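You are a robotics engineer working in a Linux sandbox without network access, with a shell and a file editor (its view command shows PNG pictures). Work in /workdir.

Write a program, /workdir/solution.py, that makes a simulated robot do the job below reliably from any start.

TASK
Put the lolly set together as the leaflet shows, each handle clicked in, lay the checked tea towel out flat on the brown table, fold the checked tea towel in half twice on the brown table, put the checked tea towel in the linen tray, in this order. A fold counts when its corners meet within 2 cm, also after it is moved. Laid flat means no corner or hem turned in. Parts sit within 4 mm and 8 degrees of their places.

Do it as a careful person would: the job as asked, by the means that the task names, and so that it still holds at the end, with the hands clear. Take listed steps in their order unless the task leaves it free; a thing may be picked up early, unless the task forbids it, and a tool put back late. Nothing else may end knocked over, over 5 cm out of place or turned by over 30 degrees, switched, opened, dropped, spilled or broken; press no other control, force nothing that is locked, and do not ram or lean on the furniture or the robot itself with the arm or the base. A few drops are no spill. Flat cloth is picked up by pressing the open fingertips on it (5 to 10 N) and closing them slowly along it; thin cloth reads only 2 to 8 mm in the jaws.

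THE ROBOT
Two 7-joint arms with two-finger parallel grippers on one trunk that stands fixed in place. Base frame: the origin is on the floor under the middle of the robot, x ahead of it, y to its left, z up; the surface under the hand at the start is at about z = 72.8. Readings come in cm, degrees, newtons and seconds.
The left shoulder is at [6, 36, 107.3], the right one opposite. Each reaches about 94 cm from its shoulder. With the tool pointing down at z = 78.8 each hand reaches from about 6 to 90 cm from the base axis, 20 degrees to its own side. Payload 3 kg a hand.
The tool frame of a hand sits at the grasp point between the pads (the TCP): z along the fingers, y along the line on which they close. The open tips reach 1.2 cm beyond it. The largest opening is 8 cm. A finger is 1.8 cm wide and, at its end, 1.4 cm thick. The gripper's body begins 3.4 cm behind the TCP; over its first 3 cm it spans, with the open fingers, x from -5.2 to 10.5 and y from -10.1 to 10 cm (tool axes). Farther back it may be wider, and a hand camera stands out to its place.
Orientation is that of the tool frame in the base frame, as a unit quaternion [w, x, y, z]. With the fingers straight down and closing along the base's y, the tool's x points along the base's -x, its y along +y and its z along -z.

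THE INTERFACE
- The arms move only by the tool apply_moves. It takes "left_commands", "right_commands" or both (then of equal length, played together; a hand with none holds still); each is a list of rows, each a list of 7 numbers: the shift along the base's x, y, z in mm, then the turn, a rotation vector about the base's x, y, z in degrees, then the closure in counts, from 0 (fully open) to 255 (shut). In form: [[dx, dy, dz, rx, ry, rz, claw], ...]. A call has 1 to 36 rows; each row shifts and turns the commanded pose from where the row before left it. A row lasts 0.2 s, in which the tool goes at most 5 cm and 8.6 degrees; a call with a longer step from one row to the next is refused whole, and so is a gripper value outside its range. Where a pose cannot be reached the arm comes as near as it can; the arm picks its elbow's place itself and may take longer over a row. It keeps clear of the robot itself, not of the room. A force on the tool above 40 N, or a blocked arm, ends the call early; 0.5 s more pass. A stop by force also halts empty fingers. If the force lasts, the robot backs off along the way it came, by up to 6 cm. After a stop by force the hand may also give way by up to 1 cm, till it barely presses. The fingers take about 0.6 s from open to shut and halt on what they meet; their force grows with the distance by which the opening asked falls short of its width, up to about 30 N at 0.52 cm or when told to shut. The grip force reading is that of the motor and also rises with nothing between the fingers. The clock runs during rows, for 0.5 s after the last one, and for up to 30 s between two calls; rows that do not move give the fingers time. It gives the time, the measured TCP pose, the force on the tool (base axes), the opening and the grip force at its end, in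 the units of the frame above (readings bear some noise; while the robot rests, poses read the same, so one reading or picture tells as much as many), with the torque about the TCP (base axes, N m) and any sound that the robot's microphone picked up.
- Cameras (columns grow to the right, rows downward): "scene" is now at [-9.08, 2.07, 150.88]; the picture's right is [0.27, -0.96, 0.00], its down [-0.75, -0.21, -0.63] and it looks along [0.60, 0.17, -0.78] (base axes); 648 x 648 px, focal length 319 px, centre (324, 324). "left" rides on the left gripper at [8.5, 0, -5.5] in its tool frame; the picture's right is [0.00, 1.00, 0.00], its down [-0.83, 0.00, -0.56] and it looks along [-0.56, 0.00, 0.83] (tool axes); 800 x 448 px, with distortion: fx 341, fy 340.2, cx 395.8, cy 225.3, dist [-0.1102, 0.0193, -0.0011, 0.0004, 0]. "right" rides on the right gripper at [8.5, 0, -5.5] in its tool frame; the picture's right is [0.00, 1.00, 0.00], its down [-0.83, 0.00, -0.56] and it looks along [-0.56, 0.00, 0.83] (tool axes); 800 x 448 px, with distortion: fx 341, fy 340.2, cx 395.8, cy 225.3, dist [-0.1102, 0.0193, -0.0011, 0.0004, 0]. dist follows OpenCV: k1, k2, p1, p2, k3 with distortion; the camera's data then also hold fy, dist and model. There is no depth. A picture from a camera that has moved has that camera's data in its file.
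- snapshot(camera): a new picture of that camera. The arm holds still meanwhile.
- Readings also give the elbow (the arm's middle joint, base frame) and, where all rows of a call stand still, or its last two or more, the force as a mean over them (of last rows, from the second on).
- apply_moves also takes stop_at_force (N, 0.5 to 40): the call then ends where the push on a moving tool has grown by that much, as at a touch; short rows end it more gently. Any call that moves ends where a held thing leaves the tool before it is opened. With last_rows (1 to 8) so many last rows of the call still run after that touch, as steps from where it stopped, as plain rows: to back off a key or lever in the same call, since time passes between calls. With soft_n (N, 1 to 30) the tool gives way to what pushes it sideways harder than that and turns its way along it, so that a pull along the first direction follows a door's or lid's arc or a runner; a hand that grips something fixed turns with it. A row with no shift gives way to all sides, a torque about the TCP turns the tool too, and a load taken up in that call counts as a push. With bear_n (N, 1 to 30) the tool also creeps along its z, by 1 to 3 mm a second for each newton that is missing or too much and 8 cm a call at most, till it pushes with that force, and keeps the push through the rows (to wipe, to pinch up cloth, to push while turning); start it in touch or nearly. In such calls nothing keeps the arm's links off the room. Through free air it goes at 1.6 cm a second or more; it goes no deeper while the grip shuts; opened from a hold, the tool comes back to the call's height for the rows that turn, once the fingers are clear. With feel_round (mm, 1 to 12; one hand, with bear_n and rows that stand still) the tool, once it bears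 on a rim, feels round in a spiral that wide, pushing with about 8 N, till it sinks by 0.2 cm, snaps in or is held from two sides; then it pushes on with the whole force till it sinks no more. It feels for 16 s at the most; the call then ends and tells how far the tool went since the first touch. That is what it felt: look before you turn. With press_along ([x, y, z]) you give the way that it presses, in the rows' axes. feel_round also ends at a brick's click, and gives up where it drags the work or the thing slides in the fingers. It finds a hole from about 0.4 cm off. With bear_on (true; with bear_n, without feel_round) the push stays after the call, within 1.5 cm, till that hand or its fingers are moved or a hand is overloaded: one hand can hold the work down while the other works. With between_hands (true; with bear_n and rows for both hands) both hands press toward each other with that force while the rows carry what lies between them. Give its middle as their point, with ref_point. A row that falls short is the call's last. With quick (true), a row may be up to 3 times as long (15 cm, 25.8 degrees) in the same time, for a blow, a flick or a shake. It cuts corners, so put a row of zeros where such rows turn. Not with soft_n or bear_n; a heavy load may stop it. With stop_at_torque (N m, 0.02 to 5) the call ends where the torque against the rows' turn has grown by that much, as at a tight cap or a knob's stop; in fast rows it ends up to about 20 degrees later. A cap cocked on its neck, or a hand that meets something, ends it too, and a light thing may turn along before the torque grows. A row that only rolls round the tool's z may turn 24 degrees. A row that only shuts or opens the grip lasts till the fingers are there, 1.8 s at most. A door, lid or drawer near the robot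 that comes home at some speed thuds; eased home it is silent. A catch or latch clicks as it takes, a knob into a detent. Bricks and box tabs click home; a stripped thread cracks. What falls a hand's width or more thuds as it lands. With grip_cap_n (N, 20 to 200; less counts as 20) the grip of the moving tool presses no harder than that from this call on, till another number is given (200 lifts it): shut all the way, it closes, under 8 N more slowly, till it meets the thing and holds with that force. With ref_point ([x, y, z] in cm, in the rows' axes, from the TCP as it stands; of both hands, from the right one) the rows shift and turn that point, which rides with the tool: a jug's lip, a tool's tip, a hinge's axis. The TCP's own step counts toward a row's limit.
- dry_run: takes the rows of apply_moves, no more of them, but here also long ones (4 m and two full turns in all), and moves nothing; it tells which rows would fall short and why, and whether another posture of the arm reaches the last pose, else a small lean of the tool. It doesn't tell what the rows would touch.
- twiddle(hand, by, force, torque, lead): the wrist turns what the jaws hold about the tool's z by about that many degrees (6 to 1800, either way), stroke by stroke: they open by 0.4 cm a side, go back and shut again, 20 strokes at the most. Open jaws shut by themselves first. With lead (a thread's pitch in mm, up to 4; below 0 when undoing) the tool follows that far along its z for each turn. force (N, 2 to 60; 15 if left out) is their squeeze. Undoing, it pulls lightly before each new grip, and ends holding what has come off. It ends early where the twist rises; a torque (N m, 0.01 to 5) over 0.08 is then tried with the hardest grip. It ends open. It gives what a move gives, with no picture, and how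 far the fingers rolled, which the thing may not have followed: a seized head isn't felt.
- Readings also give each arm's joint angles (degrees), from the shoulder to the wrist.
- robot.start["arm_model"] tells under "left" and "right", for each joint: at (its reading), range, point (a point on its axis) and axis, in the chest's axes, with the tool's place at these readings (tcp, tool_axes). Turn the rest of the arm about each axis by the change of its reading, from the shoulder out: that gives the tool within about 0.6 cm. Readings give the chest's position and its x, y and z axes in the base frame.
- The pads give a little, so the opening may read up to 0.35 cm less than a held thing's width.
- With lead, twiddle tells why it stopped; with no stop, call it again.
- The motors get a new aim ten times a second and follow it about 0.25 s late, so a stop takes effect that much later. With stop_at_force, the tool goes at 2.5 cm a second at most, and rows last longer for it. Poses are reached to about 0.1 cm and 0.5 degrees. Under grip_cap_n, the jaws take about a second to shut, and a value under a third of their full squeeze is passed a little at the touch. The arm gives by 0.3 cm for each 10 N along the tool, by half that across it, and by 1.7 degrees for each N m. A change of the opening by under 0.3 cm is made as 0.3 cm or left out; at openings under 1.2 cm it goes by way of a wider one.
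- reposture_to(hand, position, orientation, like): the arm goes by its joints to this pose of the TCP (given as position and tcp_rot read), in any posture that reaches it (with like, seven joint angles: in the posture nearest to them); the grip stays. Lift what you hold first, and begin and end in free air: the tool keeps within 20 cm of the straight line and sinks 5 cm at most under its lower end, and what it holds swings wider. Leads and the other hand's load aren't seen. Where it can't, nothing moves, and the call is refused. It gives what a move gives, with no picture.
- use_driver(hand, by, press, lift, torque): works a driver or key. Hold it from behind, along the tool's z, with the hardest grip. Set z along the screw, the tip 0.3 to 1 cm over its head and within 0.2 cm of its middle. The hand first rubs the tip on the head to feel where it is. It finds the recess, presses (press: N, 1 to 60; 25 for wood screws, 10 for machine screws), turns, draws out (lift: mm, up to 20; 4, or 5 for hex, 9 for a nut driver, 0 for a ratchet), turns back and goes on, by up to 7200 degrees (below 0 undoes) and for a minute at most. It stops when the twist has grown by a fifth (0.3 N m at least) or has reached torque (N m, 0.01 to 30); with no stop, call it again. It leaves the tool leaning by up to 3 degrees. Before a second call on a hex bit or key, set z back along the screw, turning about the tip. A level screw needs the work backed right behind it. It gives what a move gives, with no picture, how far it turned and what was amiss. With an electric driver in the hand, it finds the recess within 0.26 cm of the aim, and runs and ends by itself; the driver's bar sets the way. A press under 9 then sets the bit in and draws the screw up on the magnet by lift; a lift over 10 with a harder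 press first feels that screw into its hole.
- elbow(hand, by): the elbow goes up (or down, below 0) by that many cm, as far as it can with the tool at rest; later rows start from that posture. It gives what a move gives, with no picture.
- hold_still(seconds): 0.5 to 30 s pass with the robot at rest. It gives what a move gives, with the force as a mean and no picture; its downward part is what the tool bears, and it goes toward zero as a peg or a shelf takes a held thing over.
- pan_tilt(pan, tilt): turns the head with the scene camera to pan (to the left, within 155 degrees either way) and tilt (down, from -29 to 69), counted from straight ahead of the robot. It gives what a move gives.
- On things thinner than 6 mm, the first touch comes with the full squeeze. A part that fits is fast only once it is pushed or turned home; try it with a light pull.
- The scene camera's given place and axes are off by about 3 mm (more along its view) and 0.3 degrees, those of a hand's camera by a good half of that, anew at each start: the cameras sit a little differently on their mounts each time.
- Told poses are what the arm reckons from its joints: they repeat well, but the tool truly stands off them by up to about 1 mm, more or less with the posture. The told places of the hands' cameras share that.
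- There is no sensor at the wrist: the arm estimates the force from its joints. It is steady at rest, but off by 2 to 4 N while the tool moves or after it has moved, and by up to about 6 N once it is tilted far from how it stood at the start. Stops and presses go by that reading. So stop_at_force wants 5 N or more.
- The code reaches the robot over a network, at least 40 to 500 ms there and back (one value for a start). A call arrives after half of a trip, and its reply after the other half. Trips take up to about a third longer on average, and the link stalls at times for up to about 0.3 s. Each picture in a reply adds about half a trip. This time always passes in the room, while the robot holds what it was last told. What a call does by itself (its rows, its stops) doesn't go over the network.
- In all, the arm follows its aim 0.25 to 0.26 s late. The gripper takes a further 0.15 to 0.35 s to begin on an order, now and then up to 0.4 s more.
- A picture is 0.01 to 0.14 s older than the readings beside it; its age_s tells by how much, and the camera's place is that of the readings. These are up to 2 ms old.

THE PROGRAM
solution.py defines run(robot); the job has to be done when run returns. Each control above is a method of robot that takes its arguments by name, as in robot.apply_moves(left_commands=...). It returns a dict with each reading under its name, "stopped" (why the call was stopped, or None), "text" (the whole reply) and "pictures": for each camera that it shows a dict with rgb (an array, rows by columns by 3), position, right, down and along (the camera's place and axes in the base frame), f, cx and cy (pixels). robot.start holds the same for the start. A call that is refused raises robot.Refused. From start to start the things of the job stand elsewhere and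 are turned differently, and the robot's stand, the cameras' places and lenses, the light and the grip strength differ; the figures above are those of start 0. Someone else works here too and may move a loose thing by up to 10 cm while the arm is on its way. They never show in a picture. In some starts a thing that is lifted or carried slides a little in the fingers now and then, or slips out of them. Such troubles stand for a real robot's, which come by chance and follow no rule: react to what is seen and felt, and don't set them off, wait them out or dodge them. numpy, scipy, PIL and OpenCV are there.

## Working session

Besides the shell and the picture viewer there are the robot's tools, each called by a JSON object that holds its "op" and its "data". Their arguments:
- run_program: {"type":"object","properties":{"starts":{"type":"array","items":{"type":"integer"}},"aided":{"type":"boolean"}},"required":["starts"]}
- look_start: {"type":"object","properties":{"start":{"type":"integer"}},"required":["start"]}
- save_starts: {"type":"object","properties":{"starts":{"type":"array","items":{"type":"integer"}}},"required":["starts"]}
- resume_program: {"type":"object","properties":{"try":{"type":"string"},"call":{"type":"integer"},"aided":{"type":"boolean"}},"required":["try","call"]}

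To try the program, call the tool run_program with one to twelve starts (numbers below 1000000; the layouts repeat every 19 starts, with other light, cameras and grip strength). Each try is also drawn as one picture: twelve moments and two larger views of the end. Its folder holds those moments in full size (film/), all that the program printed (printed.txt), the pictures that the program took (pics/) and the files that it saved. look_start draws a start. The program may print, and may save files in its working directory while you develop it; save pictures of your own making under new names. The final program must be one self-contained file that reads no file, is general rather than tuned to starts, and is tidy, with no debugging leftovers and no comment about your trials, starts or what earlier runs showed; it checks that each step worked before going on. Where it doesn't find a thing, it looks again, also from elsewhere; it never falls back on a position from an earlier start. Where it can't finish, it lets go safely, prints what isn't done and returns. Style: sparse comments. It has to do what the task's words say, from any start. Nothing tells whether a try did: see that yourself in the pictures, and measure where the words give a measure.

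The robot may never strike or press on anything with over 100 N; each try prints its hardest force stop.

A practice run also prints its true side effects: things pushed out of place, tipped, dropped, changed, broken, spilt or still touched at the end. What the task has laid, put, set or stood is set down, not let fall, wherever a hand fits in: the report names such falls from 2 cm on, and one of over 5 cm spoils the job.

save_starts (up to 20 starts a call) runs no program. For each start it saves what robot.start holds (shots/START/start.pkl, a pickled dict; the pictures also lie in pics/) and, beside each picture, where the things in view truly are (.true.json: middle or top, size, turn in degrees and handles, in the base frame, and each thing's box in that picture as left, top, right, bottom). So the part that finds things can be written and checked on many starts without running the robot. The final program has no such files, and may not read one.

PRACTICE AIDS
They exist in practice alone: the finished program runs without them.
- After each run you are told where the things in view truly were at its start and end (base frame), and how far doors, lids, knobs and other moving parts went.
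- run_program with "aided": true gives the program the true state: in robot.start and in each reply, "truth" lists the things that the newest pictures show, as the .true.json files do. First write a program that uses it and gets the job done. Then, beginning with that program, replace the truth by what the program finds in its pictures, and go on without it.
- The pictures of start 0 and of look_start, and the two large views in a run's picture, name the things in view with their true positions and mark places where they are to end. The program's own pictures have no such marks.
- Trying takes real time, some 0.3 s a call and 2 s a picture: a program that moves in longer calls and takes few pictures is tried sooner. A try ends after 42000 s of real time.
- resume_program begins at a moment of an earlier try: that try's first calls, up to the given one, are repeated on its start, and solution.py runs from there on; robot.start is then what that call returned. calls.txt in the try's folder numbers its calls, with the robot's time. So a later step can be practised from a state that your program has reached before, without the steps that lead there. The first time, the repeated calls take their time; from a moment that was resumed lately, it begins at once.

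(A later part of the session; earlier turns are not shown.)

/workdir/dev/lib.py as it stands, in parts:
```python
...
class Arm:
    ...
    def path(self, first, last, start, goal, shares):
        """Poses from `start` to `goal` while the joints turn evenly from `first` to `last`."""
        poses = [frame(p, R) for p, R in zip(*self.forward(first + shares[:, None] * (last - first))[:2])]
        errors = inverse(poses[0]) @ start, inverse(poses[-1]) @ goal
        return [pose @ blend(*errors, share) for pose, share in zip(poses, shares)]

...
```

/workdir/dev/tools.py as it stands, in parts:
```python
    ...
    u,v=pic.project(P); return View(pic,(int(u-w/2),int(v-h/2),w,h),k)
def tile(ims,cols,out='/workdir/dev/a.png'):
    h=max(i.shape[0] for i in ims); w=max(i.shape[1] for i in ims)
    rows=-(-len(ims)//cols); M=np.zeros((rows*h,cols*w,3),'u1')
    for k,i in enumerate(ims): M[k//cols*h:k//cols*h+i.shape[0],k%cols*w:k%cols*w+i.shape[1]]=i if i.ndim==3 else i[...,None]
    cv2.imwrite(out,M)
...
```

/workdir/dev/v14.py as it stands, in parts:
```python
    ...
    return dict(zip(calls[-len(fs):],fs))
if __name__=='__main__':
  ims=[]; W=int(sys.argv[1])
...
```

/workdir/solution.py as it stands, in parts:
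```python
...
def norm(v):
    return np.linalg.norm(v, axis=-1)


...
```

{"op": "run_program", "data": {"starts": [133,134,135,136,137,138,139,140,141,142,143,144]}}

```text
start 133: the simulator could not run this start; take another

start 134: the program ran to its end; ended at 1516 s after 658 calls; force stops 1, the hardest at 40 N; side effects: none; picture: runs/125_start134/film.png
truly, at the start (base frame, cm): 
truly, at the end (base frame, cm): lolly stand middle [55.1, -34.2, 76.0], turned -87.0 degrees; filling funnel middle [58.9, -34.0, 78.2], turned -62.0 degrees; lolly mould middle [53.2, -28.8, 78.3], turned 93.0 degrees; lolly mould middle [53.9, -40.0, 78.3], turned 93.0 degrees; lolly mould middle [53.6, -34.3, 78.3], turned 93.0 degrees; lolly handle middle [53.9, -40.0, 81.2], turned 93.0 degrees; lolly handle middle [53.2, -28.8, 81.2], turned 93.0 degrees; lolly handle middle [53.6, -34.3, 81.2], turned 93.0 degrees; checked tea towel middle [73.0, 54.3, 75.0], its own corners [[83.7, 65.1, 75.2], [84.5, 63.7, 74.6], [82.9, 65.1, 74.6], [83.7, 64.8, 75.0]], 26% lying open; brown table top [78.8, 9.0, 73.9], turned -99.0 degrees; tray top [72.8, 55.4, 74.5], turned -81.0 degrees
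Looking at the lolly set again after 271 s, as a move was stopped: stopped in row 4 (right hand): the held thing left the tool; the commanded pose is now the measured one.

start 135: the simulator could not run this start; take another

start 136: the program ran to its end; ended at 1452 s after 645 calls; force stops 1, the hardest at 40 N; side effects: none; picture: runs/125_start136/film.png
truly, at the start (base frame, cm): lolly stand middle [63.0, -27.6, 75.1], turned -85.0 degrees; filling funnel middle [51.0, -14.8, 75.7], turned -75.0 degrees; lolly mould middle [49.4, -27.3, 76.6], turned -84.0 degrees; lolly mould middle [51.5, -33.3, 76.6], turned -75.0 degrees; lolly mould middle [51.5, -40.9, 76.6], turned -77.0 degrees; lolly handle middle [61.5, -1.7, 74.6], turned 158.0 degrees; lolly handle middle [60.4, -46.5, 74.6], turned 132.0 degrees; lolly handle middle [71.0, -12.3, 74.6], turned -178.0 degrees; checked tea towel middle [54.2, 15.1, 75.2], its own corners [[47.0, 10.7, 73.9], [54.8, 3.4, 73.0], [64.9, 24.5, 73.0], [46.8, 21.0, 75.6]], 21% lying open; brown table top [71.8, 11.7, 73.0], turned -79.0 degrees; tray top [53.4, 56.0, 73.6], turned -96.0 degrees; drying block middle [75.9, -26.7, 74.5], turned -79.0 degrees
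truly, at the end (base frame, cm): lolly stand middle [63.0, -35.5, 75.1], turned -85.0 degrees; filling funnel middle [66.7, -35.1, 77.3], turned -101.0 degrees; lolly mould middle [61.4, -35.6, 77.4], turned 95.0 degrees; lolly mould middle [60.9, -30.1, 77.4], turned 95.0 degrees; lolly mould middle [61.9, -41.1, 77.4], turned -85.0 degrees; lolly handle middle [60.9, -30.1, 80.3], turned 95.0 degrees; lolly handle middle [61.9, -41.1, 80.3], turned -85.0 degrees; lolly handle middle [61.4, -35.6, 80.3], turned 95.0 degrees; checked tea towel middle [53.7, 57.0, 74.0], its own corners [[40.4, 49.8, 73.6], [40.4, 50.0, 74.8], [41.0, 49.4, 73.9], [41.0, 49.4, 73.7]], 26% lying open; brown table top [71.8, 11.7, 73.0], turned -79.0 degrees; tray top [53.6, 56.0, 73.6], turned -95.0 degrees

start 137: the program ran to its end; ended at 1985 s after 817 calls; force stops 3, the hardest at 40 N; side effects: none; picture: runs/125_start137/film.png
truly, at the start (base frame, cm): 
truly, at the end (base frame, cm): lolly stand middle [43.8, -48.3, 74.5], turned 141.0 degrees; filling funnel middle [41.5, -51.2, 76.7], turned 176.0 degrees; lolly mould middle [44.9, -47.0, 76.8], turned -39.0 degrees; lolly mould middle [40.5, -43.5, 76.8], turned -39.0 degrees; lolly mould middle [49.2, -50.5, 76.8], turned 142.0 degrees; lolly handle middle [44.9, -47.0, 79.7], turned -39.0 degrees; lolly handle middle [49.2, -50.5, 79.7], turned -38.0 degrees; lolly handle middle [40.5, -43.5, 79.7], turned -39.0 degrees; checked tea towel middle [69.4, 37.0, 73.4], its own corners [[57.8, 46.1, 73.2], [57.3, 45.6, 74.2], [57.6, 45.1, 75.1], [57.0, 45.3, 73.1]], 26% lying open; brown table top [72.4, -1.0, 72.4], turned -103.0 degrees; tray top [69.8, 38.1, 73.0], turned -90.0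 degrees
Taking up the towel again after 931 s, as the towel has not opened out.
Taking up the towel again after 1310 s, as a corner of the towel stands up.

start 138: the program ran to its end; ended at 2182 s after 831 calls; force stops 2, the hardest at 40 N; side effects: none; picture: runs/125_start138/film.png
truly, at the start (base frame, cm): lolly stand middle [72.0, -11.5, 76.0], turned 81.0 degrees; filling funnel middle [47.5, -18.1, 76.6], turned -92.0 degrees; lolly mould middle [59.4, -13.2, 77.5], turned -92.0 degrees; lolly mould middle [55.2, -21.9, 77.5], turned -131.0 degrees; lolly mould middle [49.8, -41.0, 77.5], turned -92.0 degrees; lolly handle middle [54.5, -25.3, 75.5], turned -168.0 degrees; lolly handle middle [78.7, -31.0, 75.5], turned 25.0 degrees; lolly handle middle [70.9, -47.9, 75.5], turned 117.0 degrees; checked tea towel middle [63.8, 11.1, 76.1], its own corners [[54.1, 9.3, 74.0], [60.2, -2.2, 74.6], [76.0, 16.7, 74.0], [63.4, 24.6, 74.2]], 25% lying open; brown table top [78.6, 5.3, 73.9], turned -101.0 degrees; tray top [81.0, 52.1, 74.5], turned -117.0 degrees; drying block middle [68.0, -31.9, 75.4], turned -101.0 degrees; lolly set leaflet middle [95.5, -31.8, 87.2], turned -99.0 degrees
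truly, at the end (base frame, cm): lolly stand middle [52.7, -35.4, 76.0], turned 69.0 degrees; filling funnel middle [49.2, -34.0, 78.2], turned 96.0 degrees; lolly mould middle [56.2, -30.7, 78.3], turned -111.0 degrees; lolly mould middle [52.1, -41.1, 78.3], turned -111.0 degrees; lolly mould middle [54.2, -35.9, 78.3], turned -111.0 degrees; lolly handle middle [54.2, -35.9, 81.2], turned -111.0 degrees; lolly handle middle [56.2, -30.7, 81.2], turned 68.0 degrees; lolly handle middle [52.1, -41.1, 81.2], turned 69.0 degrees; checked tea towel middle [81.7, 52.8, 74.9], its own corners [[66.8, 51.3, 74.6], [66.7, 50.8, 75.9], [66.9, 50.4, 74.9], [67.4, 50.0, 74.8]], 26% lying open; brown table top [78.6, 5.3, 73.9], turned -101.0 degrees; tray top [81.2, 51.9, 74.5], turned -117.0 degrees
Looking at the lolly set again after 84 s, as the mould is not to be seen in the right hand.
Looking at the lolly set again after 577 s, as a handle has to be put down where there is more room.
Taking up the towel again after 1408 s, as a corner of the towel stands up.

start 139: the program ran to its end; ended at 1672 s after 777 calls; force stops 1, the hardest at 40 N; side effects: none; picture: runs/125_start139/film.png
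truly, at the start (base frame, cm): 
truly, at the end (base frame, cm): lolly stand middle [59.1, -23.2, 74.5], turned -62.0 degrees; filling funnel middle [62.4, -21.5, 76.7], turned -145.0 degrees; lolly mould middle [60.3, -29.0, 76.8], turned 118.0 degrees; lolly mould middle [55.1, -19.0, 76.8], turned 118.0 degrees; lolly mould middle [57.7, -24.0, 76.8], turned -62.0 degrees; lolly handle middle [57.7, -24.0, 79.7], turned 118.0 degrees; lolly handle middle [55.1, -19.0, 79.7], turned 118.0 degrees; lolly handle middle [60.3, -29.0, 79.7], turned -62.0 degrees; checked tea towel middle [45.1, 66.9, 73.5], its own corners [[48.9, 80.9, 73.3], [49.9, 81.1, 73.3], [50.1, 81.2, 74.2], [50.3, 80.8, 73.2]], 26% lying open; brown table top [65.4, 26.1, 72.4], turned -77.0 degrees; tray top [44.4, 67.4, 73.0], turned -54.0 degrees
Looking at the lolly set again after 273 s, as a move was stopped: stopped in row 5 (right hand): the held thing left the tool; the commanded pose is now the measured one.
Looking at the lolly set again after 400 s, as a move was stopped: stopped in row 18 (left hand): the held thing left the tool; the commanded pose is now the measured one.
Looking at the lolly set again after 442 s, as a move was stopped: stopped in row 31 (right hand): the held thing left the tool; the commanded pose is now the measured one.
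Looking at the lolly set again after 483 s, as a handle has to be put down where there is more room.
Looking at the lolly set again after 605 s, as a handle has to be put down where there is more room.

start 140: the simulator could not run this start; take another

start 141: the simulator could not run this start; take another

start 142: the program ran to its end; ended at 1376 s after 606 calls; force stops 0; side effects: none; picture: runs/125_start142/film.png
truly, at the start (base frame, cm): 
truly, at the end (base frame, cm): lolly stand middle [45.9, -49.9, 74.3], turned 72.0 degrees; filling funnel middle [42.3, -48.7, 76.5], turned 150.0 degrees; lolly mould middle [45.7, -55.9, 76.6], turned -108.0 degrees; lolly mould middle [49.2, -45.0, 76.6], turned 72.0 degrees; lolly mould middle [47.4, -50.4, 76.6], turned 72.0 degrees; lolly handle middle [45.7, -55.9, 79.5], turned -108.0 degrees; lolly handle middle [49.2, -45.0, 79.5], turned 72.0 degrees; lolly handle middle [47.4, -50.4, 79.5], turned 73.0 degrees; checked tea towel middle [58.5, 40.2, 73.2], its own corners [[45.9, 32.9, 73.2], [45.5, 32.7, 73.3], [45.3, 33.1, 74.1], [45.3, 33.4, 72.9]], 26% lying open; brown table top [62.2, -4.8, 72.2], turned -91.0 degrees; tray top [58.8, 39.4, 72.8], turned -96.0 degrees

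start 143: the program ran to its end; ended at 1534 s after 669 calls; force stops 1, the hardest at 40 N; side effects: none; picture: runs/125_start143/film.png
truly, at the start (base frame, cm): 
truly, at the end (base frame, cm): lolly stand middle [78.4, -24.4, 75.4], turned 172.0 degrees; filling funnel middle [77.8, -28.2, 77.6], turned 9.0 degrees; lolly mould middle [84.1, -23.7, 77.7], turned -8.0 degrees; lolly mould middle [78.6, -22.8, 77.7], turned 172.0 degrees; lolly mould middle [73.1, -22.0, 77.7], turned 172.0 degrees; lolly handle middle [78.6, -22.8, 80.6], turned 172.0 degrees; lolly handle middle [84.1, -23.7, 80.6], turned -8.0 degrees; lolly handle middle [73.1, -22.0, 80.6], turned -9.0 degrees; checked tea towel middle [51.4, 73.4, 74.3], its own corners [[57.5, 86.9, 74.6], [57.2, 86.9, 74.5], [57.8, 87.1, 74.6], [58.1, 86.7, 74.8]], 26% lying open; brown table top [69.4, 30.0, 73.3], turned -75.0 degrees; tray top [51.1, 74.3, 73.9], turned -60.0 degrees
Looking at the lolly set again after 438 s, as a handle has to be put down where there is more room.

start 144: the program ran to its end; ended at 1522 s after 691 calls; force stops 3, the hardest at 40 N; side effects: none; picture: runs/125_start144/film.png
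truly, at the start (base frame, cm): 
truly, at the end (base frame, cm): lolly stand middle [61.0, -33.3, 75.5], turned -71.0 degrees; filling funnel middle [64.6, -32.0, 77.7], turned 28.0 degrees; lolly mould middle [57.7, -28.5, 77.8], turned -71.0 degrees; lolly mould middle [59.5, -33.8, 77.8], turned 109.0 degrees; lolly mould middle [61.3, -39.1, 77.8], turned 109.0 degrees; lolly handle middle [61.3, -39.1, 80.7], turned 109.0 degrees; lolly handle middle [59.5, -33.8, 80.7], turned -70.0 degrees; lolly handle middle [57.7, -28.5, 80.7], turned 109.0 degrees; checked tea towel middle [52.3, 60.1, 74.4], its own corners [[38.3, 54.5, 74.5], [38.1, 54.9, 74.1], [39.0, 53.8, 74.2], [38.8, 54.1, 74.4]], 27% lying open; brown table top [67.2, 19.1, 73.4], turned -76.0 degrees; tray top [52.3, 59.3, 74.0], turned -103.0 degrees
Looking at the lolly set again after 141 s, as a move was stopped: stopped in row 13 (right hand): the held thing left the tool; the commanded pose is now the measured one.
Looking at the lolly set again after 509 s, as a move was stopped: stopped in row 6 (left hand): the held thing left the tool; the commanded pose is now the measured one.
```

```bash
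cd /workdir; ls runs | grep ^125; cmp solution.py old/solution_125.py && echo same; python3 - <<'EOF'
import numpy as np
C={134:[[83.7, 65.1, 75.2], [84.5, 63.7, 74.6], [82.9, 65.1, 74.6], [83.7, 64.8, 75.0]],
136:[[40.4, 49.8, 73.6], [40.4, 50.0, 74.8], [41.0, 49.4, 73.9], [41.0, 49.4, 73.7]],
137:[[57.8, 46.1, 73.2], [57.3, 45.6, 74.2], [57.6, 45.1, 75.1], [57.0, 45.3, 73.1]],
138:[[66.8, 51.3, 74.6], [66.7, 50.8, 75.9], [66.9, 50.4, 74.9], [67.4, 50.0, 74.8]],
139:[[48.9, 80.9, 73.3], [49.9, 81.1, 73.3], [50.1, 81.2, 74.2], [50.3, 80.8, 73.2]],
142:[[45.9, 32.9, 73.2], [45.5, 32.7, 73.3], [45.3, 33.1, 74.1], [45.3, 33.4, 72.9]],
143:[[57.5, 86.9, 74.6], [57.2, 86.9, 74.5], [57.8, 87.1, 74.6], [58.1, 86.7, 74.8]],
144:[[38.3, 54.5, 74.5], [38.1, 54.9, 74.1], [39.0, 53.8, 74.2], [38.8, 54.1, 74.4]]}
for k,c in C.items():
    c=np.array(c); d=c[:,None]-c
    print(k,'3D %.2f'%np.linalg.norm(d,axis=-1).max(),'level %.2f'%np.linalg.norm(d[...,:2],axis=-1).max())
EOF
ls runs/125_start133 runs/125_start134 2>&1 | head -20
```

```text
125_start133
125_start134
125_start135
125_start136
125_start137
125_start138
125_start139
125_start140
125_start141
125_start142
125_start143
125_start144
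same
134 3D 2.13 level 2.13
136 3D 1.39 level 0.85
137 3D 2.16 level 1.13
138 3D 1.53 level 1.43
139 3D 1.53 level 1.40
142 3D 1.24 level 0.78
143 3D 0.97 level 0.92
144 3D 1.42 level 1.42
runs/125_start133:
pics
printed.txt
solution.py

runs/125_start134:
calls.txt
film
film.png
pics
printed.txt
solution.py
```

View /workdir/runs/125_start137/film.png

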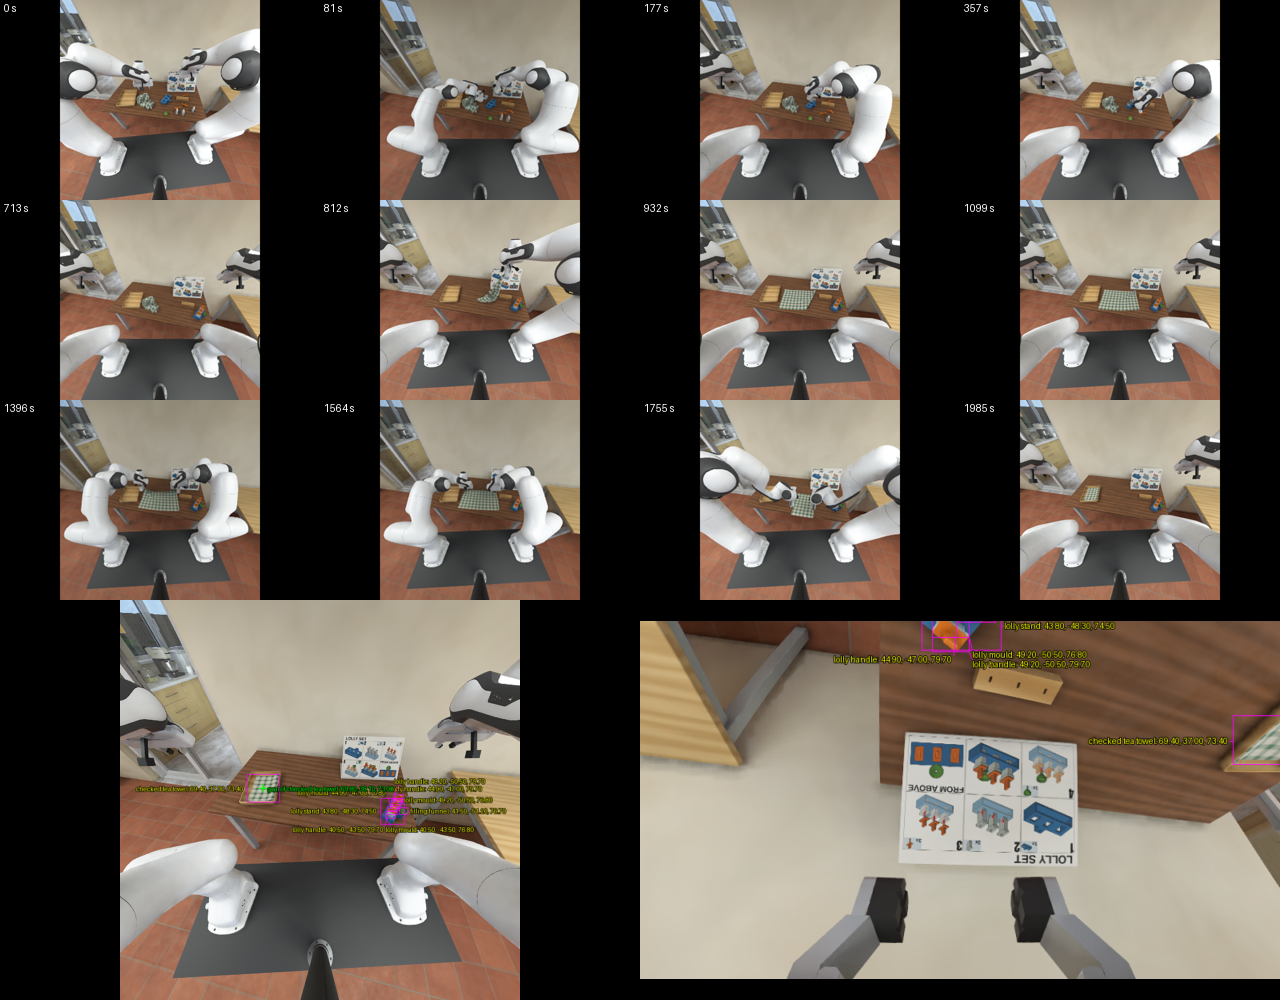

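```bash
cd /workdir; for s in 133 134 135 136 137 138 139 140 141 142 143 144; do d=runs/125_start$s; echo $s pics $(ls $d/pics | wc -l) last $(ls $d/pics | tail -1) $(stat -c %y $d/printed.txt | cut -c6-19) newest $(find $d -type f -printf '%TD %TT\n' | sort | tail -1 | cut -c1-17); done; for s in 133 135 140 141; do echo "-- $s"; cut -c1-300 runs/125_start$s/printed.txt | tail -5; done
```

```text
133 pics 356 last 999_left.png 01-05 22:22:53 newest 01/05/27 22:41:38
134 pics 250 last 713_left.png 01-05 21:08:06 newest 01/05/27 21:08:06
135 pics 424 last 978_right.png 01-05 22:37:14 newest 01/05/27 22:41:40
136 pics 238 last 699_left.png 01-05 21:02:50 newest 01/05/27 21:02:50
137 pics 286 last 876_left.png 01-05 21:40:45 newest 01/05/27 21:40:45
138 pics 296 last 892_left.png 01-05 21:39:50 newest 01/05/27 21:39:50
139 pics 302 last 831_left.png 01-05 21:15:17 newest 01/05/27 21:15:17
140 pics 374 last 994_left.png 01-05 22:14:52 newest 01/05/27 22:41:36
141 pics 402 last 990_left.png 01-05 22:36:34 newest 01/05/27 22:41:36
142 pics 222 last 661_left.png 01-05 21:02:28 newest 01/05/27 21:02:28
143 pics 240 last 726_left.png 01-05 21:11:07 newest 01/05/27 21:11:07
144 pics 260 last 747_left.png 01-05 21:12:10 newest 01/05/27 21:12:10
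-- 133
Taking up the towel again after 917 s, as the towel has not opened out.
Taking up the towel again after 1416 s, as the towel does not come to lie flat.
Taking up the towel again after 1859 s, as the first fold is askew.
Taking up the towel again after 2408 s, as the first fold is askew.
-- 135
Taking up the towel again after 1478 s, as the corners of the folded towel do not meet.
Taking up the towel again after 1804 s, as the towel is not in the left hand.
Taking up the towel again after 2231 s, as the towel does not come to lie flat.
Taking up the towel again after 2610 s, as a corner of the towel stands up.
Taking up the towel again after 2880 s, as the towel does not come to lie flat.
-- 140
Looking at the lolly set again after 166 s, as the mould has slid too far in the right hand.
Looking at the lolly set again after 600 s, as a handle has to be put down where there is more room.
Taking up the towel again after 1442 s, as a corner of the towel is not where it should be.
Taking up the towel again after 2191 s, as a corner of the towel is not where it should be.
-- 141
Taking up the towel again after 1548 s, as a corner of the towel stands up.
Taking up the towel again after 1830 s, as the towel does not come to lie flat.
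Taking up the towel again after 2197 s, as the towel does not come to lie flat.
Taking up the towel again after 2550 s, as the towel does not come to lie flat.
Taking up the towel again after 3018 s, as the first fold is askew.
```

```bash
cd /workdir; cat > solution.py <<'EOF'
def run(robot):
    raise SystemError("only asking for the time")
EOF
echo ok
```

```text
ok
```

{"op": "resume_program", "data": {"try": "125_start142", "call": 1}}

```text
start 142: the program crashed; ended at 0 s after 0 calls; force stops 0; side effects: none; picture: runs/126_start142/film.png
truly, at the start (base frame, cm): 
truly, at the end (base frame, cm): 
Traceback (most recent call last):
  File "solution.py", line 2, in run
    raise SystemError("only asking for the time")
SystemError: only asking for the time
```

```bash
cd /workdir; cp old/solution_125.py solution.py; wc -l solution.py; cat dev/v15.py; head -c 600 runs/125_start134/calls.txt; ls runs/125_start133/pics | sort -n | tail -4
```

```text
2983 solution.py
# v15.py W opening height RUN:call:cam ...
from v14 import *
ims=[]; W=int(sys.argv[1])
for a in sys.argv[2:]:
    r,n,cam,*x=a.split(':'); r=r.replace('_','_start'); num=by_call(r); room=load_room(r); room.hidden=lambda p:shadow(p,hiders(p),3)
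    k=max(k for k in num if k<=int(n) and num[k].split('/')[-1].split('_')[1].startswith(cam)); p=load(num[k]); p.table=room.table
    if x:
        p.opening=float(x[0])
        try:
            o=Outline(room,p,float(x[1]) if x[1:] else .2); p.rgb=p.rgb.copy()
            for q in p.project(o.points): cv2.circle(p.rgb,(int(q[0]),int(q[1])),1,(255,255,0),-1)
            for q in p.project(o.hems): cv2.circle(p.rgb,(int(q[0]),int(q[1])),1,(255,0,0),-1)
        except Failure: pass
    x,y,w,h=eval(os.environ.get('BOX','100,0,597,448')) if p.camera!='scene' else (130,200,400,300)
    im=cv2.resize(p.rgb[y:y+h,x:x+w,::-1],(W,W*3//4),interpolation=cv2.INTER_AREA)
    cv2.putText(im,r.split('start')[1]+' %d'%k+p.camera[0],(4,14),0,.45,(0,255,255)); ims.append(im)
tile(ims,int(os.environ.get('COLS',3)))
1 0.1 s snapshot
2 0.3 s snapshot
3 1.9 s apply_moves
4 4.4 s apply_moves
5 5.8 s reposture_to
6 7.2 s reposture_to
7 8.6 s apply_moves
8 8.7 s snapshot
9 8.8 s snapshot
10 10.3 s apply_moves
11 10.5 s snapshot
12 10.6 s snapshot
13 12.2 s pan_tilt
14 12.3 s snapshot
15 16.3 s apply_moves
16 17.7 s reposture_to
17 17.8 s snapshot
18 20.0 s apply_moves
19 20.1 s snapshot
20 22.3 s apply_moves
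21 22.4 s snapshot
22 25.7 s apply_moves
23 31.9 s apply_moves
24 34.3 s apply_moves
25 35.6 s apply_moves
26 37.3 s apply_moves
27 45.2 s apply_moves
28 45.3 s snapshot
29 49.3 s apply_moves
30 49.4 s sna1173_scene.json
1173_scene.png
1177_right.json
1177_right.png
```

```bash
cd /workdir/dev; cat v14.py | head -40; cat > w1.py <<'EOF'
# w1.py RUN_start cam from to W cols [box]
import sys,glob,cv2,numpy as np,os
def files(r): return {int(os.path.basename(f).split('_')[0]):f for f in glob.glob('/workdir/runs/%s/pics/*.png'%r.replace('_','_start'))}
def tile(ims,cols,name='a.png'):
    ims=ims+[np.zeros_like(ims[0])]*(-len(ims)%cols)
    cv2.imwrite('/workdir/dev/'+name,np.vstack([np.hstack(ims[k:k+cols]) for k in range(0,len(ims),cols)]))
def crop(f,W,label):
    im=cv2.imread(f); x,y,w,h=eval(os.environ.get('SB','170,220,280,175')) if 'scene' in f else eval(os.environ.get('HB','42,0,716,448'))
    im=cv2.resize(im[y:y+h,x:x+w],(W,W*5//8),interpolation=cv2.INTER_AREA if W<w else cv2.INTER_CUBIC)
    cv2.putText(im,label,(3,12),0,.42,(0,255,255)); return im
if __name__=='__main__':
    r,cam,a,b,W,cols=sys.argv[1:7]; F=files(r)
    ks=[k for k in sorted(F) if int(a)<=k<=int(b) and F[k].split('_')[-1][0] in cam]
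    tile([crop(F[k],int(W),str(k)+F[k].split('_')[-1][0]) for k in ks],int(cols)); print(len(ks))
EOF
for s in 133 135 140 141; do echo $s $(ls ../runs/125_start$s/pics | grep png | sort -n | awk -F_ '$1>330{printf "%s%s ",$1,substr($2,1,1)}'); done
```

```text
# v14.py W regex cams RUN[:i,j].. : the last picture of each camera up to the matching log line's call
from v3 import *
def by_call(r):
    calls=[int(l.split()[0].strip('.:')) for l in open(rundir(r)+'/calls.txt') if 'snapshot' in l]
    fs=sorted(glob.glob(rundir(r)+'/pics/*.png'),key=lambda f:int(os.path.basename(f).split('_')[0])); fs=[f for f in fs if not os.path.basename(f).startswith('000')]
    return dict(zip(calls[-len(fs):],fs))
if __name__=='__main__':
  ims=[]; W=int(sys.argv[1])
  for r in sys.argv[4:]:
    r,*sel=r.split(':'); num=by_call(r); room=load_room(r); room.hidden=lambda p:shadow(p,hiders(p),3)
    L=[l for l in open(rundir(r)+'/log.txt') if re.search(sys.argv[2],l)]
    for l in [L[int(i)] for i in sel[0].split(',')] if sel else L:
        n=int(l.split()[0][1:])+int(os.environ.get('DN',0))
        for cam in sys.argv[3].split(','):
            k=max(k for k in num if k<=n and re.search(cam,num[k].split('/')[-1])); p=load(num[k]); p.table=room.table
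            if os.environ.get('OUT'):
                try:
                    o=Outline(room,p); p.rgb=p.rgb.copy()
                    for q in p.project(o.points): cv2.circle(p.rgb,(int(q[0]),int(q[1])),1,(255,255,0),-1)
                    for q in p.project(o.hems): cv2.circle(p.rgb,(int(q[0]),int(q[1])),1,(255,0,0),-1)
                except Failure: pass
            if p.camera=='scene' and not os.environ.get('BOX'): im=top(p,room.towel_site()[:3,3],72,54,k=W/72,z=room.z+.2,yaw=bearing(room.table.pose[:3,0]))
            else: x,y,w,h=eval(os.environ.get('BOX','100,0,597,448')); im=cv2.resize(p.rgb[y:y+h,x:x+w,::-1],(W,W*h//w),interpolation=cv2.INTER_AREA)
            cv2.putText(im,r.split('start')[1]+' %d'%k+p.camera[0],(4,14),0,.45,(0,255,255)); ims.append(im)
  tile(ims,int(os.environ.get('COLS',4)))
133 336r 338r 348r 350r 352r 354r 356r 364r 366r 368r 372l 391s 393l 402s 406s 409r 422s 425s 427l 444s 448l 475s 477l 480s 482l 491s 495s 499r 511s 513s 515l 530s 534l 561s 563l 572r 598s 600l 605r 623s 625l 630r 657s 659l 664r 669l 672s 674l 684r 709s 711l 719r 729r 753s 755l 759r 788s 790l 795r 800l 805r 826l 831r 835l 838s 840l 848s 852s 856r 868s 870s 872l 887s 891l 917s 919l 928r 953s 955l 960r 987s 989l 994r 999l 1004r 1024l 1029r 1033l 1036s 1038l 1046s 1050s 1054r 1066s 1070s 1072l 1086s 1089s 1092r 1102r 1114s 1118s 1121l 1134s 1139s 1142r 1154s 1158s 1160l 1173s 1177r
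135 332r 334r 336r 338r 340r 349r 350l 361l 362r 372r 374r 383r 385r 397s 399r 402r 404r 406r 408r 419r 420l 432l 433r 442r 444r 453r 455r 457r 459r 461r 469r 471r 474r 478l 497s 501l 509s 512s 514r 528s 530s 533l 547s 551l 576s 578l 587r 611s 614l 618r 644s 647l 651r 655l 658r 684l 689r 691l 692r 727l 728r 730l 731r 733l 737l 738r 742l 745s 747l 755s 759s 763r 775s 778s 781l 793s 796s 798r 812s 814s 817l 831s 835l 860l 863s 865l 873s 876s 878r 891s 893s 895l 909s 913l 937s 939l 947r 971s 974l 978r 1003s 1006l 1010r 1013l 1016s 1018l 1027s 1030s 1032r 1047s 1051l 1077s 1079l 1089r 1113s 1116l 1121r 1146s 1148l 1152r 1157l 1161r 1164l 1167s 1169l 1177r 1201s 1204l 1212r 1235s 1237l 1241r 1266s 1269l 1273r 1276l 1279s 1282l 1290r 1315s 1317l 1326r
140 346s 348r 350r 352r 356r 358r 365r 366l 378l 379r 392r 394r 402r 404r 412r 413l 422l 423r 432r 434r 442r 445r 447r 450l 465s 467l 475s 480s 482r 496s 498s 501l 515s 519l 544s 546l 555r 579s 582l 586r 613s 617l 621r 625l 629r 650l 654r 656l 657r 661l 665s 669l 677s 680s 682r 694s 698s 700l 714s 717s 720r 732s 735s 737l 750s 752s 754r 768s 772l 796s 798l 807r 830s 833l 837r 863s 867l 871r 875l 879r 907l 911r 914l 915r 919l 923s 927l 935s 938s 941r 953s 956s 958l 971s 974s 976r 989s 992s 994l 1007s 1010s 1012r 1025s 1028s 1030l 1043s 1046s 1048r 1061s 1064s 1066l 1079s 1081s 1083r 1096s 1100l 1125s 1127l 1135r 1158s 1161l 1165r
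141 331r 333r 335r 337r 339r 343r 345r 351r 352l 362l 363r 371r 373r 382r 384r 386r 388r 390r 392r 394r 402r 404r 406r 408r 410r 414l 433s 435l 444s 447s 449r 463s 465s 467l 482s 486r 512s 515l 523r 548s 550l 554r 581s 583l 587r 591l 595r 598l 601s 603l 611r 636s 639l 650l 658r 681s 683l 687r 713s 715l 719r 723l 727r 730l 733s 735l 743r 767s 770l 779r 804s 807l 812r 836s 839l 843r 846l 849s 853l 861s 864s 866r 880s 884l 909s 911l 920r 944s 946l 950r 975s 977l 981r 985l 988s 990l 1000r 1024s 1027l 1036r 1060s 1062l 1070r 1094s 1096l 1100r 1124s 1126l 1130r 1134l 1137s 1139l 1149r 1173s 1176l 1184r 1208s 1210l 1218r 1242s 1244l 1248r 1273s 1275l 1279r 1283l 1287r 1306l 1309r 1312l 1315s 1317l 1325s 1329s 1331r 1345s 1348s 1351l
```

```bash
cd /workdir; grep -v '#D$' src/30_cloth.py
```

```text
# ---------------------------------------------------------------- seeing the towel

def sides_of(corners):
    return norm(np.roll(corners, -1, 0) - corners)


def inwards_of(corners):
    return unit(unit(np.roll(corners, 1, 0) - corners) + unit(np.roll(corners, -1, 0) - corners))


class Corner:
    def __init__(self, tip, inward, angle):
        self.tip, self.inward, self.angle = tip, inward, angle


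class Outline:
    """The towel's rim as a picture shows it on the table, anticlockwise in even steps."""

    STEP = 0.25

    def __init__(self, room, picture, height=0.2):
        self.plan = plan = Plan(room.table.pose, (-3, 66), (-62, 62), 0.2)
        points = plan.points + height * Z
        pixels = picture.project(points)
        seen = picture.inside(pixels, 2) & (picture.depth(points) > 0)
        seen &= sample(room.hidden(picture).astype(np.uint8), pixels, cv2.INTER_NEAREST) == 0
        stripes, grey, redness = (sample(colour_map(picture, colour), pixels) for colour in ("check", "cloth", "redness"))
        cloth = seen & (np.maximum(grey, stripes) > 0.5)
        cloth &= sample(shadow(picture, room.things(room.tray), 3).astype(np.uint8), pixels, cv2.INTER_NEAREST) == 0
        checked = morph(morph(cloth & (stripes > 0.5), cv2.MORPH_CLOSE, 9), cv2.MORPH_OPEN, 12)
        if picture.camera in HANDS and checked.any():
            # The table's sheen is grey too, but redder than the white squares.
            redder = redness - np.percentile(redness[checked], 88)
            cloth &= (redder < 0.12) & ~morph(cloth & (redder > 0.035) & ~checked, cv2.MORPH_OPEN, 3)
        cloth = morph(cloth, cv2.MORPH_OPEN, 1)
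        self.mask = ndimage.binary_fill_holes(largest(cloth, stripes + 0.01))
        self.area = float(self.mask.sum() * plan.cell ** 2)
        if self.area < 2 or self.area > 60 and stripes[self.mask].mean() < 0.02:
            raise Failure("the towel is not to be seen")
        self.shade = np.log(sample(picture.rgb[..., 0], pixels) + 8.0, dtype=np.float32)
        self.hems = plan.points[self.mask & morph(morph(seen & ~cloth, cv2.MORPH_OPEN, 5), cv2.MORPH_DILATE, 1)]
        rim = cv2.findContours(self.mask.astype(np.uint8), cv2.RETR_EXTERNAL, cv2.CHAIN_APPROX_NONE)[0][0][::-1, 0]
        rim = ndimage.gaussian_filter1d(rim.astype(float), 1.0, axis=0, mode="wrap")
        way = np.concatenate([[0], np.cumsum(norm(np.diff(rim, axis=0)))]) * plan.cell
        rim = np.column_stack([np.interp(np.arange(0, way[-1], self.STEP), way, c) for c in rim.T])
        self.points = plan.place(rim)
        self.sure = sample(ndimage.binary_erosion(seen, iterations=3).astype(np.uint8), rim, cv2.INTER_NEAREST) > 0

    def covers(self, points):
        return sample(self.mask.astype(np.uint8), self.plan.cells(points), cv2.INTER_NEAREST) > 0

    def corners(self, blunt=130):
        """The tips of the rim, with the way into the cloth and the angle between the edges."""
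        reach = int(5 / self.STEP)
        ahead, behind = (unit(sum(np.roll(self.points, -side * k, 0) - self.points for k in range(2, reach, 2)))
                         for side in (1, -1))
        angles = np.degrees(np.arctan2(np.cross(ahead, behind)[:, 2], (ahead * behind).sum(1))) % 360
        tips = (angles == ndimage.minimum_filter1d(angles, reach, mode="wrap")) & (angles < blunt)
        tips &= ndimage.minimum_filter1d(self.sure, reach + 1, mode="wrap")
        return [Corner(self.points[k], rot(Z, angles[k] / 2) @ ahead[k], angles[k]) for k in np.flatnonzero(tips)]

    def weave(self, spot, radius):
        """The direction of the stripes round a spot, as a bearing between -45 and 45."""
        near = (norm(self.plan.points - spot) < radius) & morph(self.mask, cv2.MORPH_ERODE, 3)
        offsets, turns = self.plan.points[near] - spot, np.arange(0, 180, 3)
        if len(offsets) < 100:
            raise Failure("the towel does not lie where it was drawn")
        shades = (self.shade[near] - self.shade[near].mean()) * np.cos(norm(offsets) / radius * np.pi / 2)
        phases = 2j * np.pi * offsets @ np.array([heading(turn) for turn in turns]).T
        strength = np.max([np.abs(shades @ np.exp(phases / period)) for period in (3.2, 3.6, 4.0, 4.4)], axis=0)
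        return np.degrees(np.angle(strength ** 4 @ np.exp(4j * np.radians(turns)))) / 4

    def sheet(self):
        """The corners of the open towel, the far ones first, and the ways from them into the cloth."""
        middle, turn, length, width = rectangle(self.points)
        bounds = apply(frame(middle, rot(Z, wrap(turn - 90, 180))), np.sign(CORNERS) * [width, length, 0] / 2)
        tips = np.argmin(self.points @ inwards_of(bounds).T, axis=0)
        return np.where(self.sure[tips, None], self.points[tips], bounds), inwards_of(bounds)

    def corner_like(self, tip, inward, within):
        """The corner that best matches the expected one."""
        near = [c for c in self.corners(150) if norm(c.tip - tip) < within and angle_between(c.inward, inward) < 75]
        if not near:
            raise Failure("a corner of the towel is not where it should be")
        return min(near, key=lambda c: (c.tip - tip) @ inward + 0.5 * norm(c.tip - tip) + max(c.angle - 95, 0) / 15)

    def square(self, tip, inward):
        """Where the hems of a corner meet when they are drawn straight on, whatever becomes of the tip itself."""
        local = (self.hems - tip) @ np.column_stack([inward, np.cross(Z, inward), Z])
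        local = local[(np.abs(norm(local) - 8.5) < 4) & (local[:, 0] > 0)]
        sides, fits = [local[side * local[:, 1] > 1] for side in (1, -1)], []
        if min(map(len, sides)) < 8:
            return tip
        for turn in range(-24, 25, 2):
            normals = np.array([heading(turn - 45), heading(turn + 45)])
            offsets = [np.median(side @ normal) for side, normal in zip(sides, normals)]
            misfit = sum(np.minimum(np.abs(s @ n - o), 0.5).mean() for s, n, o in zip(sides, normals, offsets))
            fits.append((misfit, (np.array(offsets) - 0.1) @ normals))
        misfit, meeting = min(fits, key=lambda f: f[0])
        return tip + rot(Z, bearing(inward)) @ meeting * (norm(meeting) < 3.5)

    def reach(self, tip, inward):
        """How far the cloth sticks out beyond a point near one of its corners."""
        return float(np.max((tip - self.hems[norm(self.hems - tip) < 4]) @ inward, initial=-4))

    def bluntness(self, tip, inward):
        """How much is cut off the right angle that the cloth makes near a tip."""
        local = (self.points[norm(self.points - tip) < 6] - tip) @ np.column_stack([inward, np.cross(Z, inward)])
        if len(local) == 0:
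            return np.inf
        return max(np.ptp(local[local[:, 0] < local[:, 0].min() + depth, 1]) / 2 - depth for depth in (0.5, 1.0, 1.5))

    def bound(self, tip, *ways):
        """The corner of the right angle, its sides running the given ways, that just takes in the cloth near a tip."""
        return tip - sum(self.reach(tip, way) * way for way in ways)

    def span(self, corner, depth):
        """Middle and width of the cloth across a corner, as far in as fingers at that depth reach."""
        across, steps = np.cross(Z, corner.inward), np.arange(-4, 4.01, 0.2)
        lines = corner.tip + np.linspace(0, depth + 0.9, 8)[:, None, None] * corner.inward + steps[:, None] * across
        covered = np.append(steps[self.covers(lines).any(0)], 0.0)
        return corner.tip + depth * corner.inward + across * (covered.min() + covered.max()) / 2, np.ptp(covered)
```

```bash
cd /workdir/dev; cat > w2.py <<'EOF'
# w2.py W cols RUN_start:k,k,k ...
from w1 import *
ims=[]
for a in sys.argv[3:]:
    r,ks=a.split(':'); F=files(r if '_' in r else '125_'+r)
    ims+=[crop(F[int(k)],int(sys.argv[1]),r[-3:]+' '+k+F[int(k)].split('_')[-1][0]) for k in ks.split(',')]
tile(ims,int(sys.argv[2]))
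EOF
python3 w2.py 380 4 141:581,583,587,595,713,715,719,727,836,839,843,846,975,977,981,985,1124,1126,1130,1134,1273,1275,1279,1287
```

```text
(no output)
```

View /workdir/dev/a.png

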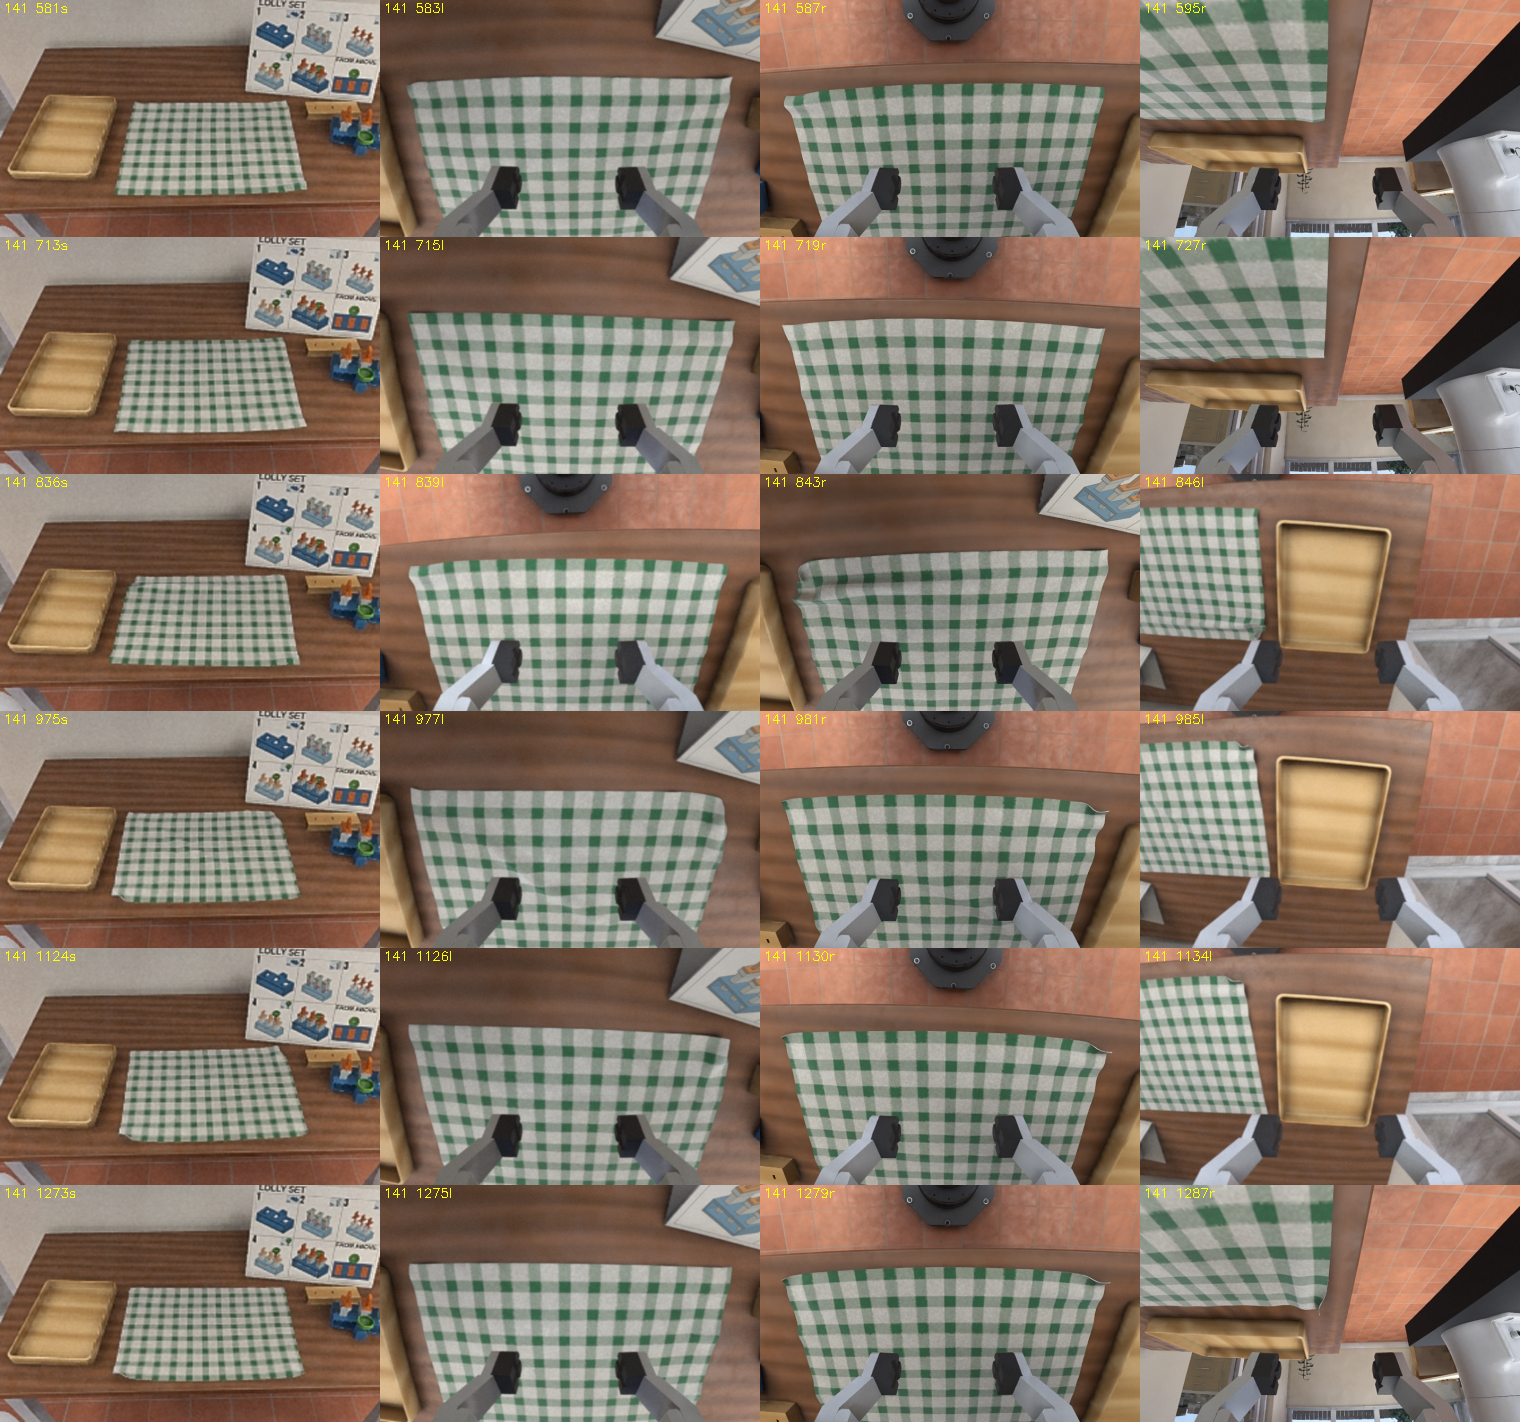

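```bash
cd /workdir/dev; for s in 133 135 140 141; do echo "-- $s"; cut -c1-200 ../runs/125_start$s/printed.txt; done;  for s in 137 138; do echo $s $(ls ../runs/125_start$s/pics | grep png | sort -n | awk -F_ '$1>380{printf "%s%s ",$1,substr($2,1,1)}'); done; HB=280,130,240,150 python3 w2.py 380 4 141:591,595,723,727,1283,1287 135:655,658,1157,1161 133:800,805,999,1004 140:625,629; cat v3.py | head -40
```

```text
-- 133
Taking up the towel again after 917 s, as the towel has not opened out.
Taking up the towel again after 1416 s, as the towel does not come to lie flat.
Taking up the towel again after 1859 s, as the first fold is askew.
Taking up the towel again after 2408 s, as the first fold is askew.
-- 135
Looking at the lolly set again after 70 s, as the mould has slid too far in the right hand.
Looking at the lolly set again after 267 s, as a move was stopped: stopped in row 15 (right hand): the held thing left the tool; the commanded pose is now the measured one.
Looking at the lolly set again after 522 s, as a handle has to be put down where there is more room.
Looking at the lolly set again after 668 s, as a move was stopped: stopped in row 6 (right hand): the held thing left the tool; the commanded pose is now the measured one.
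Taking up the towel again after 1478 s, as the corners of the folded towel do not meet.
Taking up the towel again after 1804 s, as the towel is not in the left hand.
Taking up the towel again after 2231 s, as the towel does not come to lie flat.
Taking up the towel again after 2610 s, as a corner of the towel stands up.
Taking up the towel again after 2880 s, as the towel does not come to lie flat.
-- 140
Looking at the lolly set again after 166 s, as the mould has slid too far in the right hand.
Looking at the lolly set again after 600 s, as a handle has to be put down where there is more room.
Taking up the towel again after 1442 s, as a corner of the towel is not where it should be.
Taking up the towel again after 2191 s, as a corner of the towel is not where it should be.
-- 141
Looking at the lolly set again after 555 s, as a funnel is not where it was.
Taking up the towel again after 1215 s, as a corner of the towel stands up.
Taking up the towel again after 1548 s, as a corner of the towel stands up.
Taking up the towel again after 1830 s, as the towel does not come to lie flat.
Taking up the towel again after 2197 s, as the towel does not come to lie flat.
Taking up the towel again after 2550 s, as the towel does not come to lie flat.
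Taking up the towel again after 3018 s, as the first fold is askew.
137 382s 385l 393s 396s 399r 412s 415s 417l 433s 437l 464s 466l 469s 471l 480s 482s 484r 499s 503r 529s 532l 540r 564s 567l 571r 597s 600l 604r 608l 611r 614l 617s 619l 628r 653s 655l 664r 688s 691l 695r 722s 725l 729r 733l 736r 759l 764r 767l 768r 798l 799r 801l 802r 804l 805r 809l 810r 812l 813r 830l 838l 860l 861r 865l 876l
138 396l 397r 407r 409r 418r 420r 422r 424r 426r 435r 437r 439r 444l 463s 465l 474s 478s 481r 494s 496s 499l 514s 518l 544s 546l 555r 580s 583l 588r 614s 616l 619r 622l 625r 629l 632s 634l 644r 669s 671l 679r 703s 706l 710r 736s 739l 743r 746l 749r 774l 777r 781l 782r 814l 815r 817l 818r 820l 821r 826l 827r 830l 831r 846l 854l 878l 879r 882l 892l
# v3.py run cols k [maxn]: rectified top views after each lay
from tools import *
import re
def top(p,c,w=72,h=56,k=8,z=None,yaw=0):
    u,v=np.meshgrid(np.arange(int(w*k)),np.arange(int(h*k)))
    L=np.stack([h/2-v/k,w/2-u/k,0*u],-1)@rot(Z,yaw).T
    P=L+[c[0],c[1],z]
    px=p.project(P).astype('f4')
    return cv2.remap(p.rgb[...,::-1].copy(),px[...,0],px[...,1],cv2.INTER_CUBIC)
if __name__=='__main__':
  ims=[]
  for r in sys.argv[3:]:
    r,*sel=r.split(':'); room=load_room(r+'*'); k=float(sys.argv[2])
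    calls=[l for l in open(rundir(r+'*')+'/calls.txt') if 'snapshot' in l]
    fs=sorted(glob.glob(rundir(r+'*')+'/pics/*.png'),key=lambda f:int(os.path.basename(f).split('_')[0])); fs=[f for f in fs if not os.path.basename(f).startswith('000')]
    num={int(re.findall(r'\d+',l)[0]):f for l,f in zip(calls,fs)}
    L=[l for l in open(rundir(r+'*')+'/log.txt') if 'SHEET' in l and float(l.split('SHEET')[1].split()[0])>.6]
    if sel: L=[L[int(i)] for i in sel[0].split(',') if int(i)<len(L)]
    for l in L:
        n=int(l[1:].split()[0]); p=load(num[n])
        m=colour_map(p,'check')>.5; m=largest(morph(m,cv2.MORPH_CLOSE,5)); P=p.on_plane(np.argwhere(m)[:,::-1],np.array([0,0,room.z]),Z); c=(P.min(0)+P.max(0))/2
        im=top(p,c,62,46,k=k,z=room.z+.2,yaw=bearing(room.table.pose[:3,0])); cv2.putText(im,r[4:]+' c%d '%n+os.path.basename(num[n])[:4],(4,14),0,.45,(0,255,255)); ims.append(im)
  tile(ims,int(sys.argv[1]))
```

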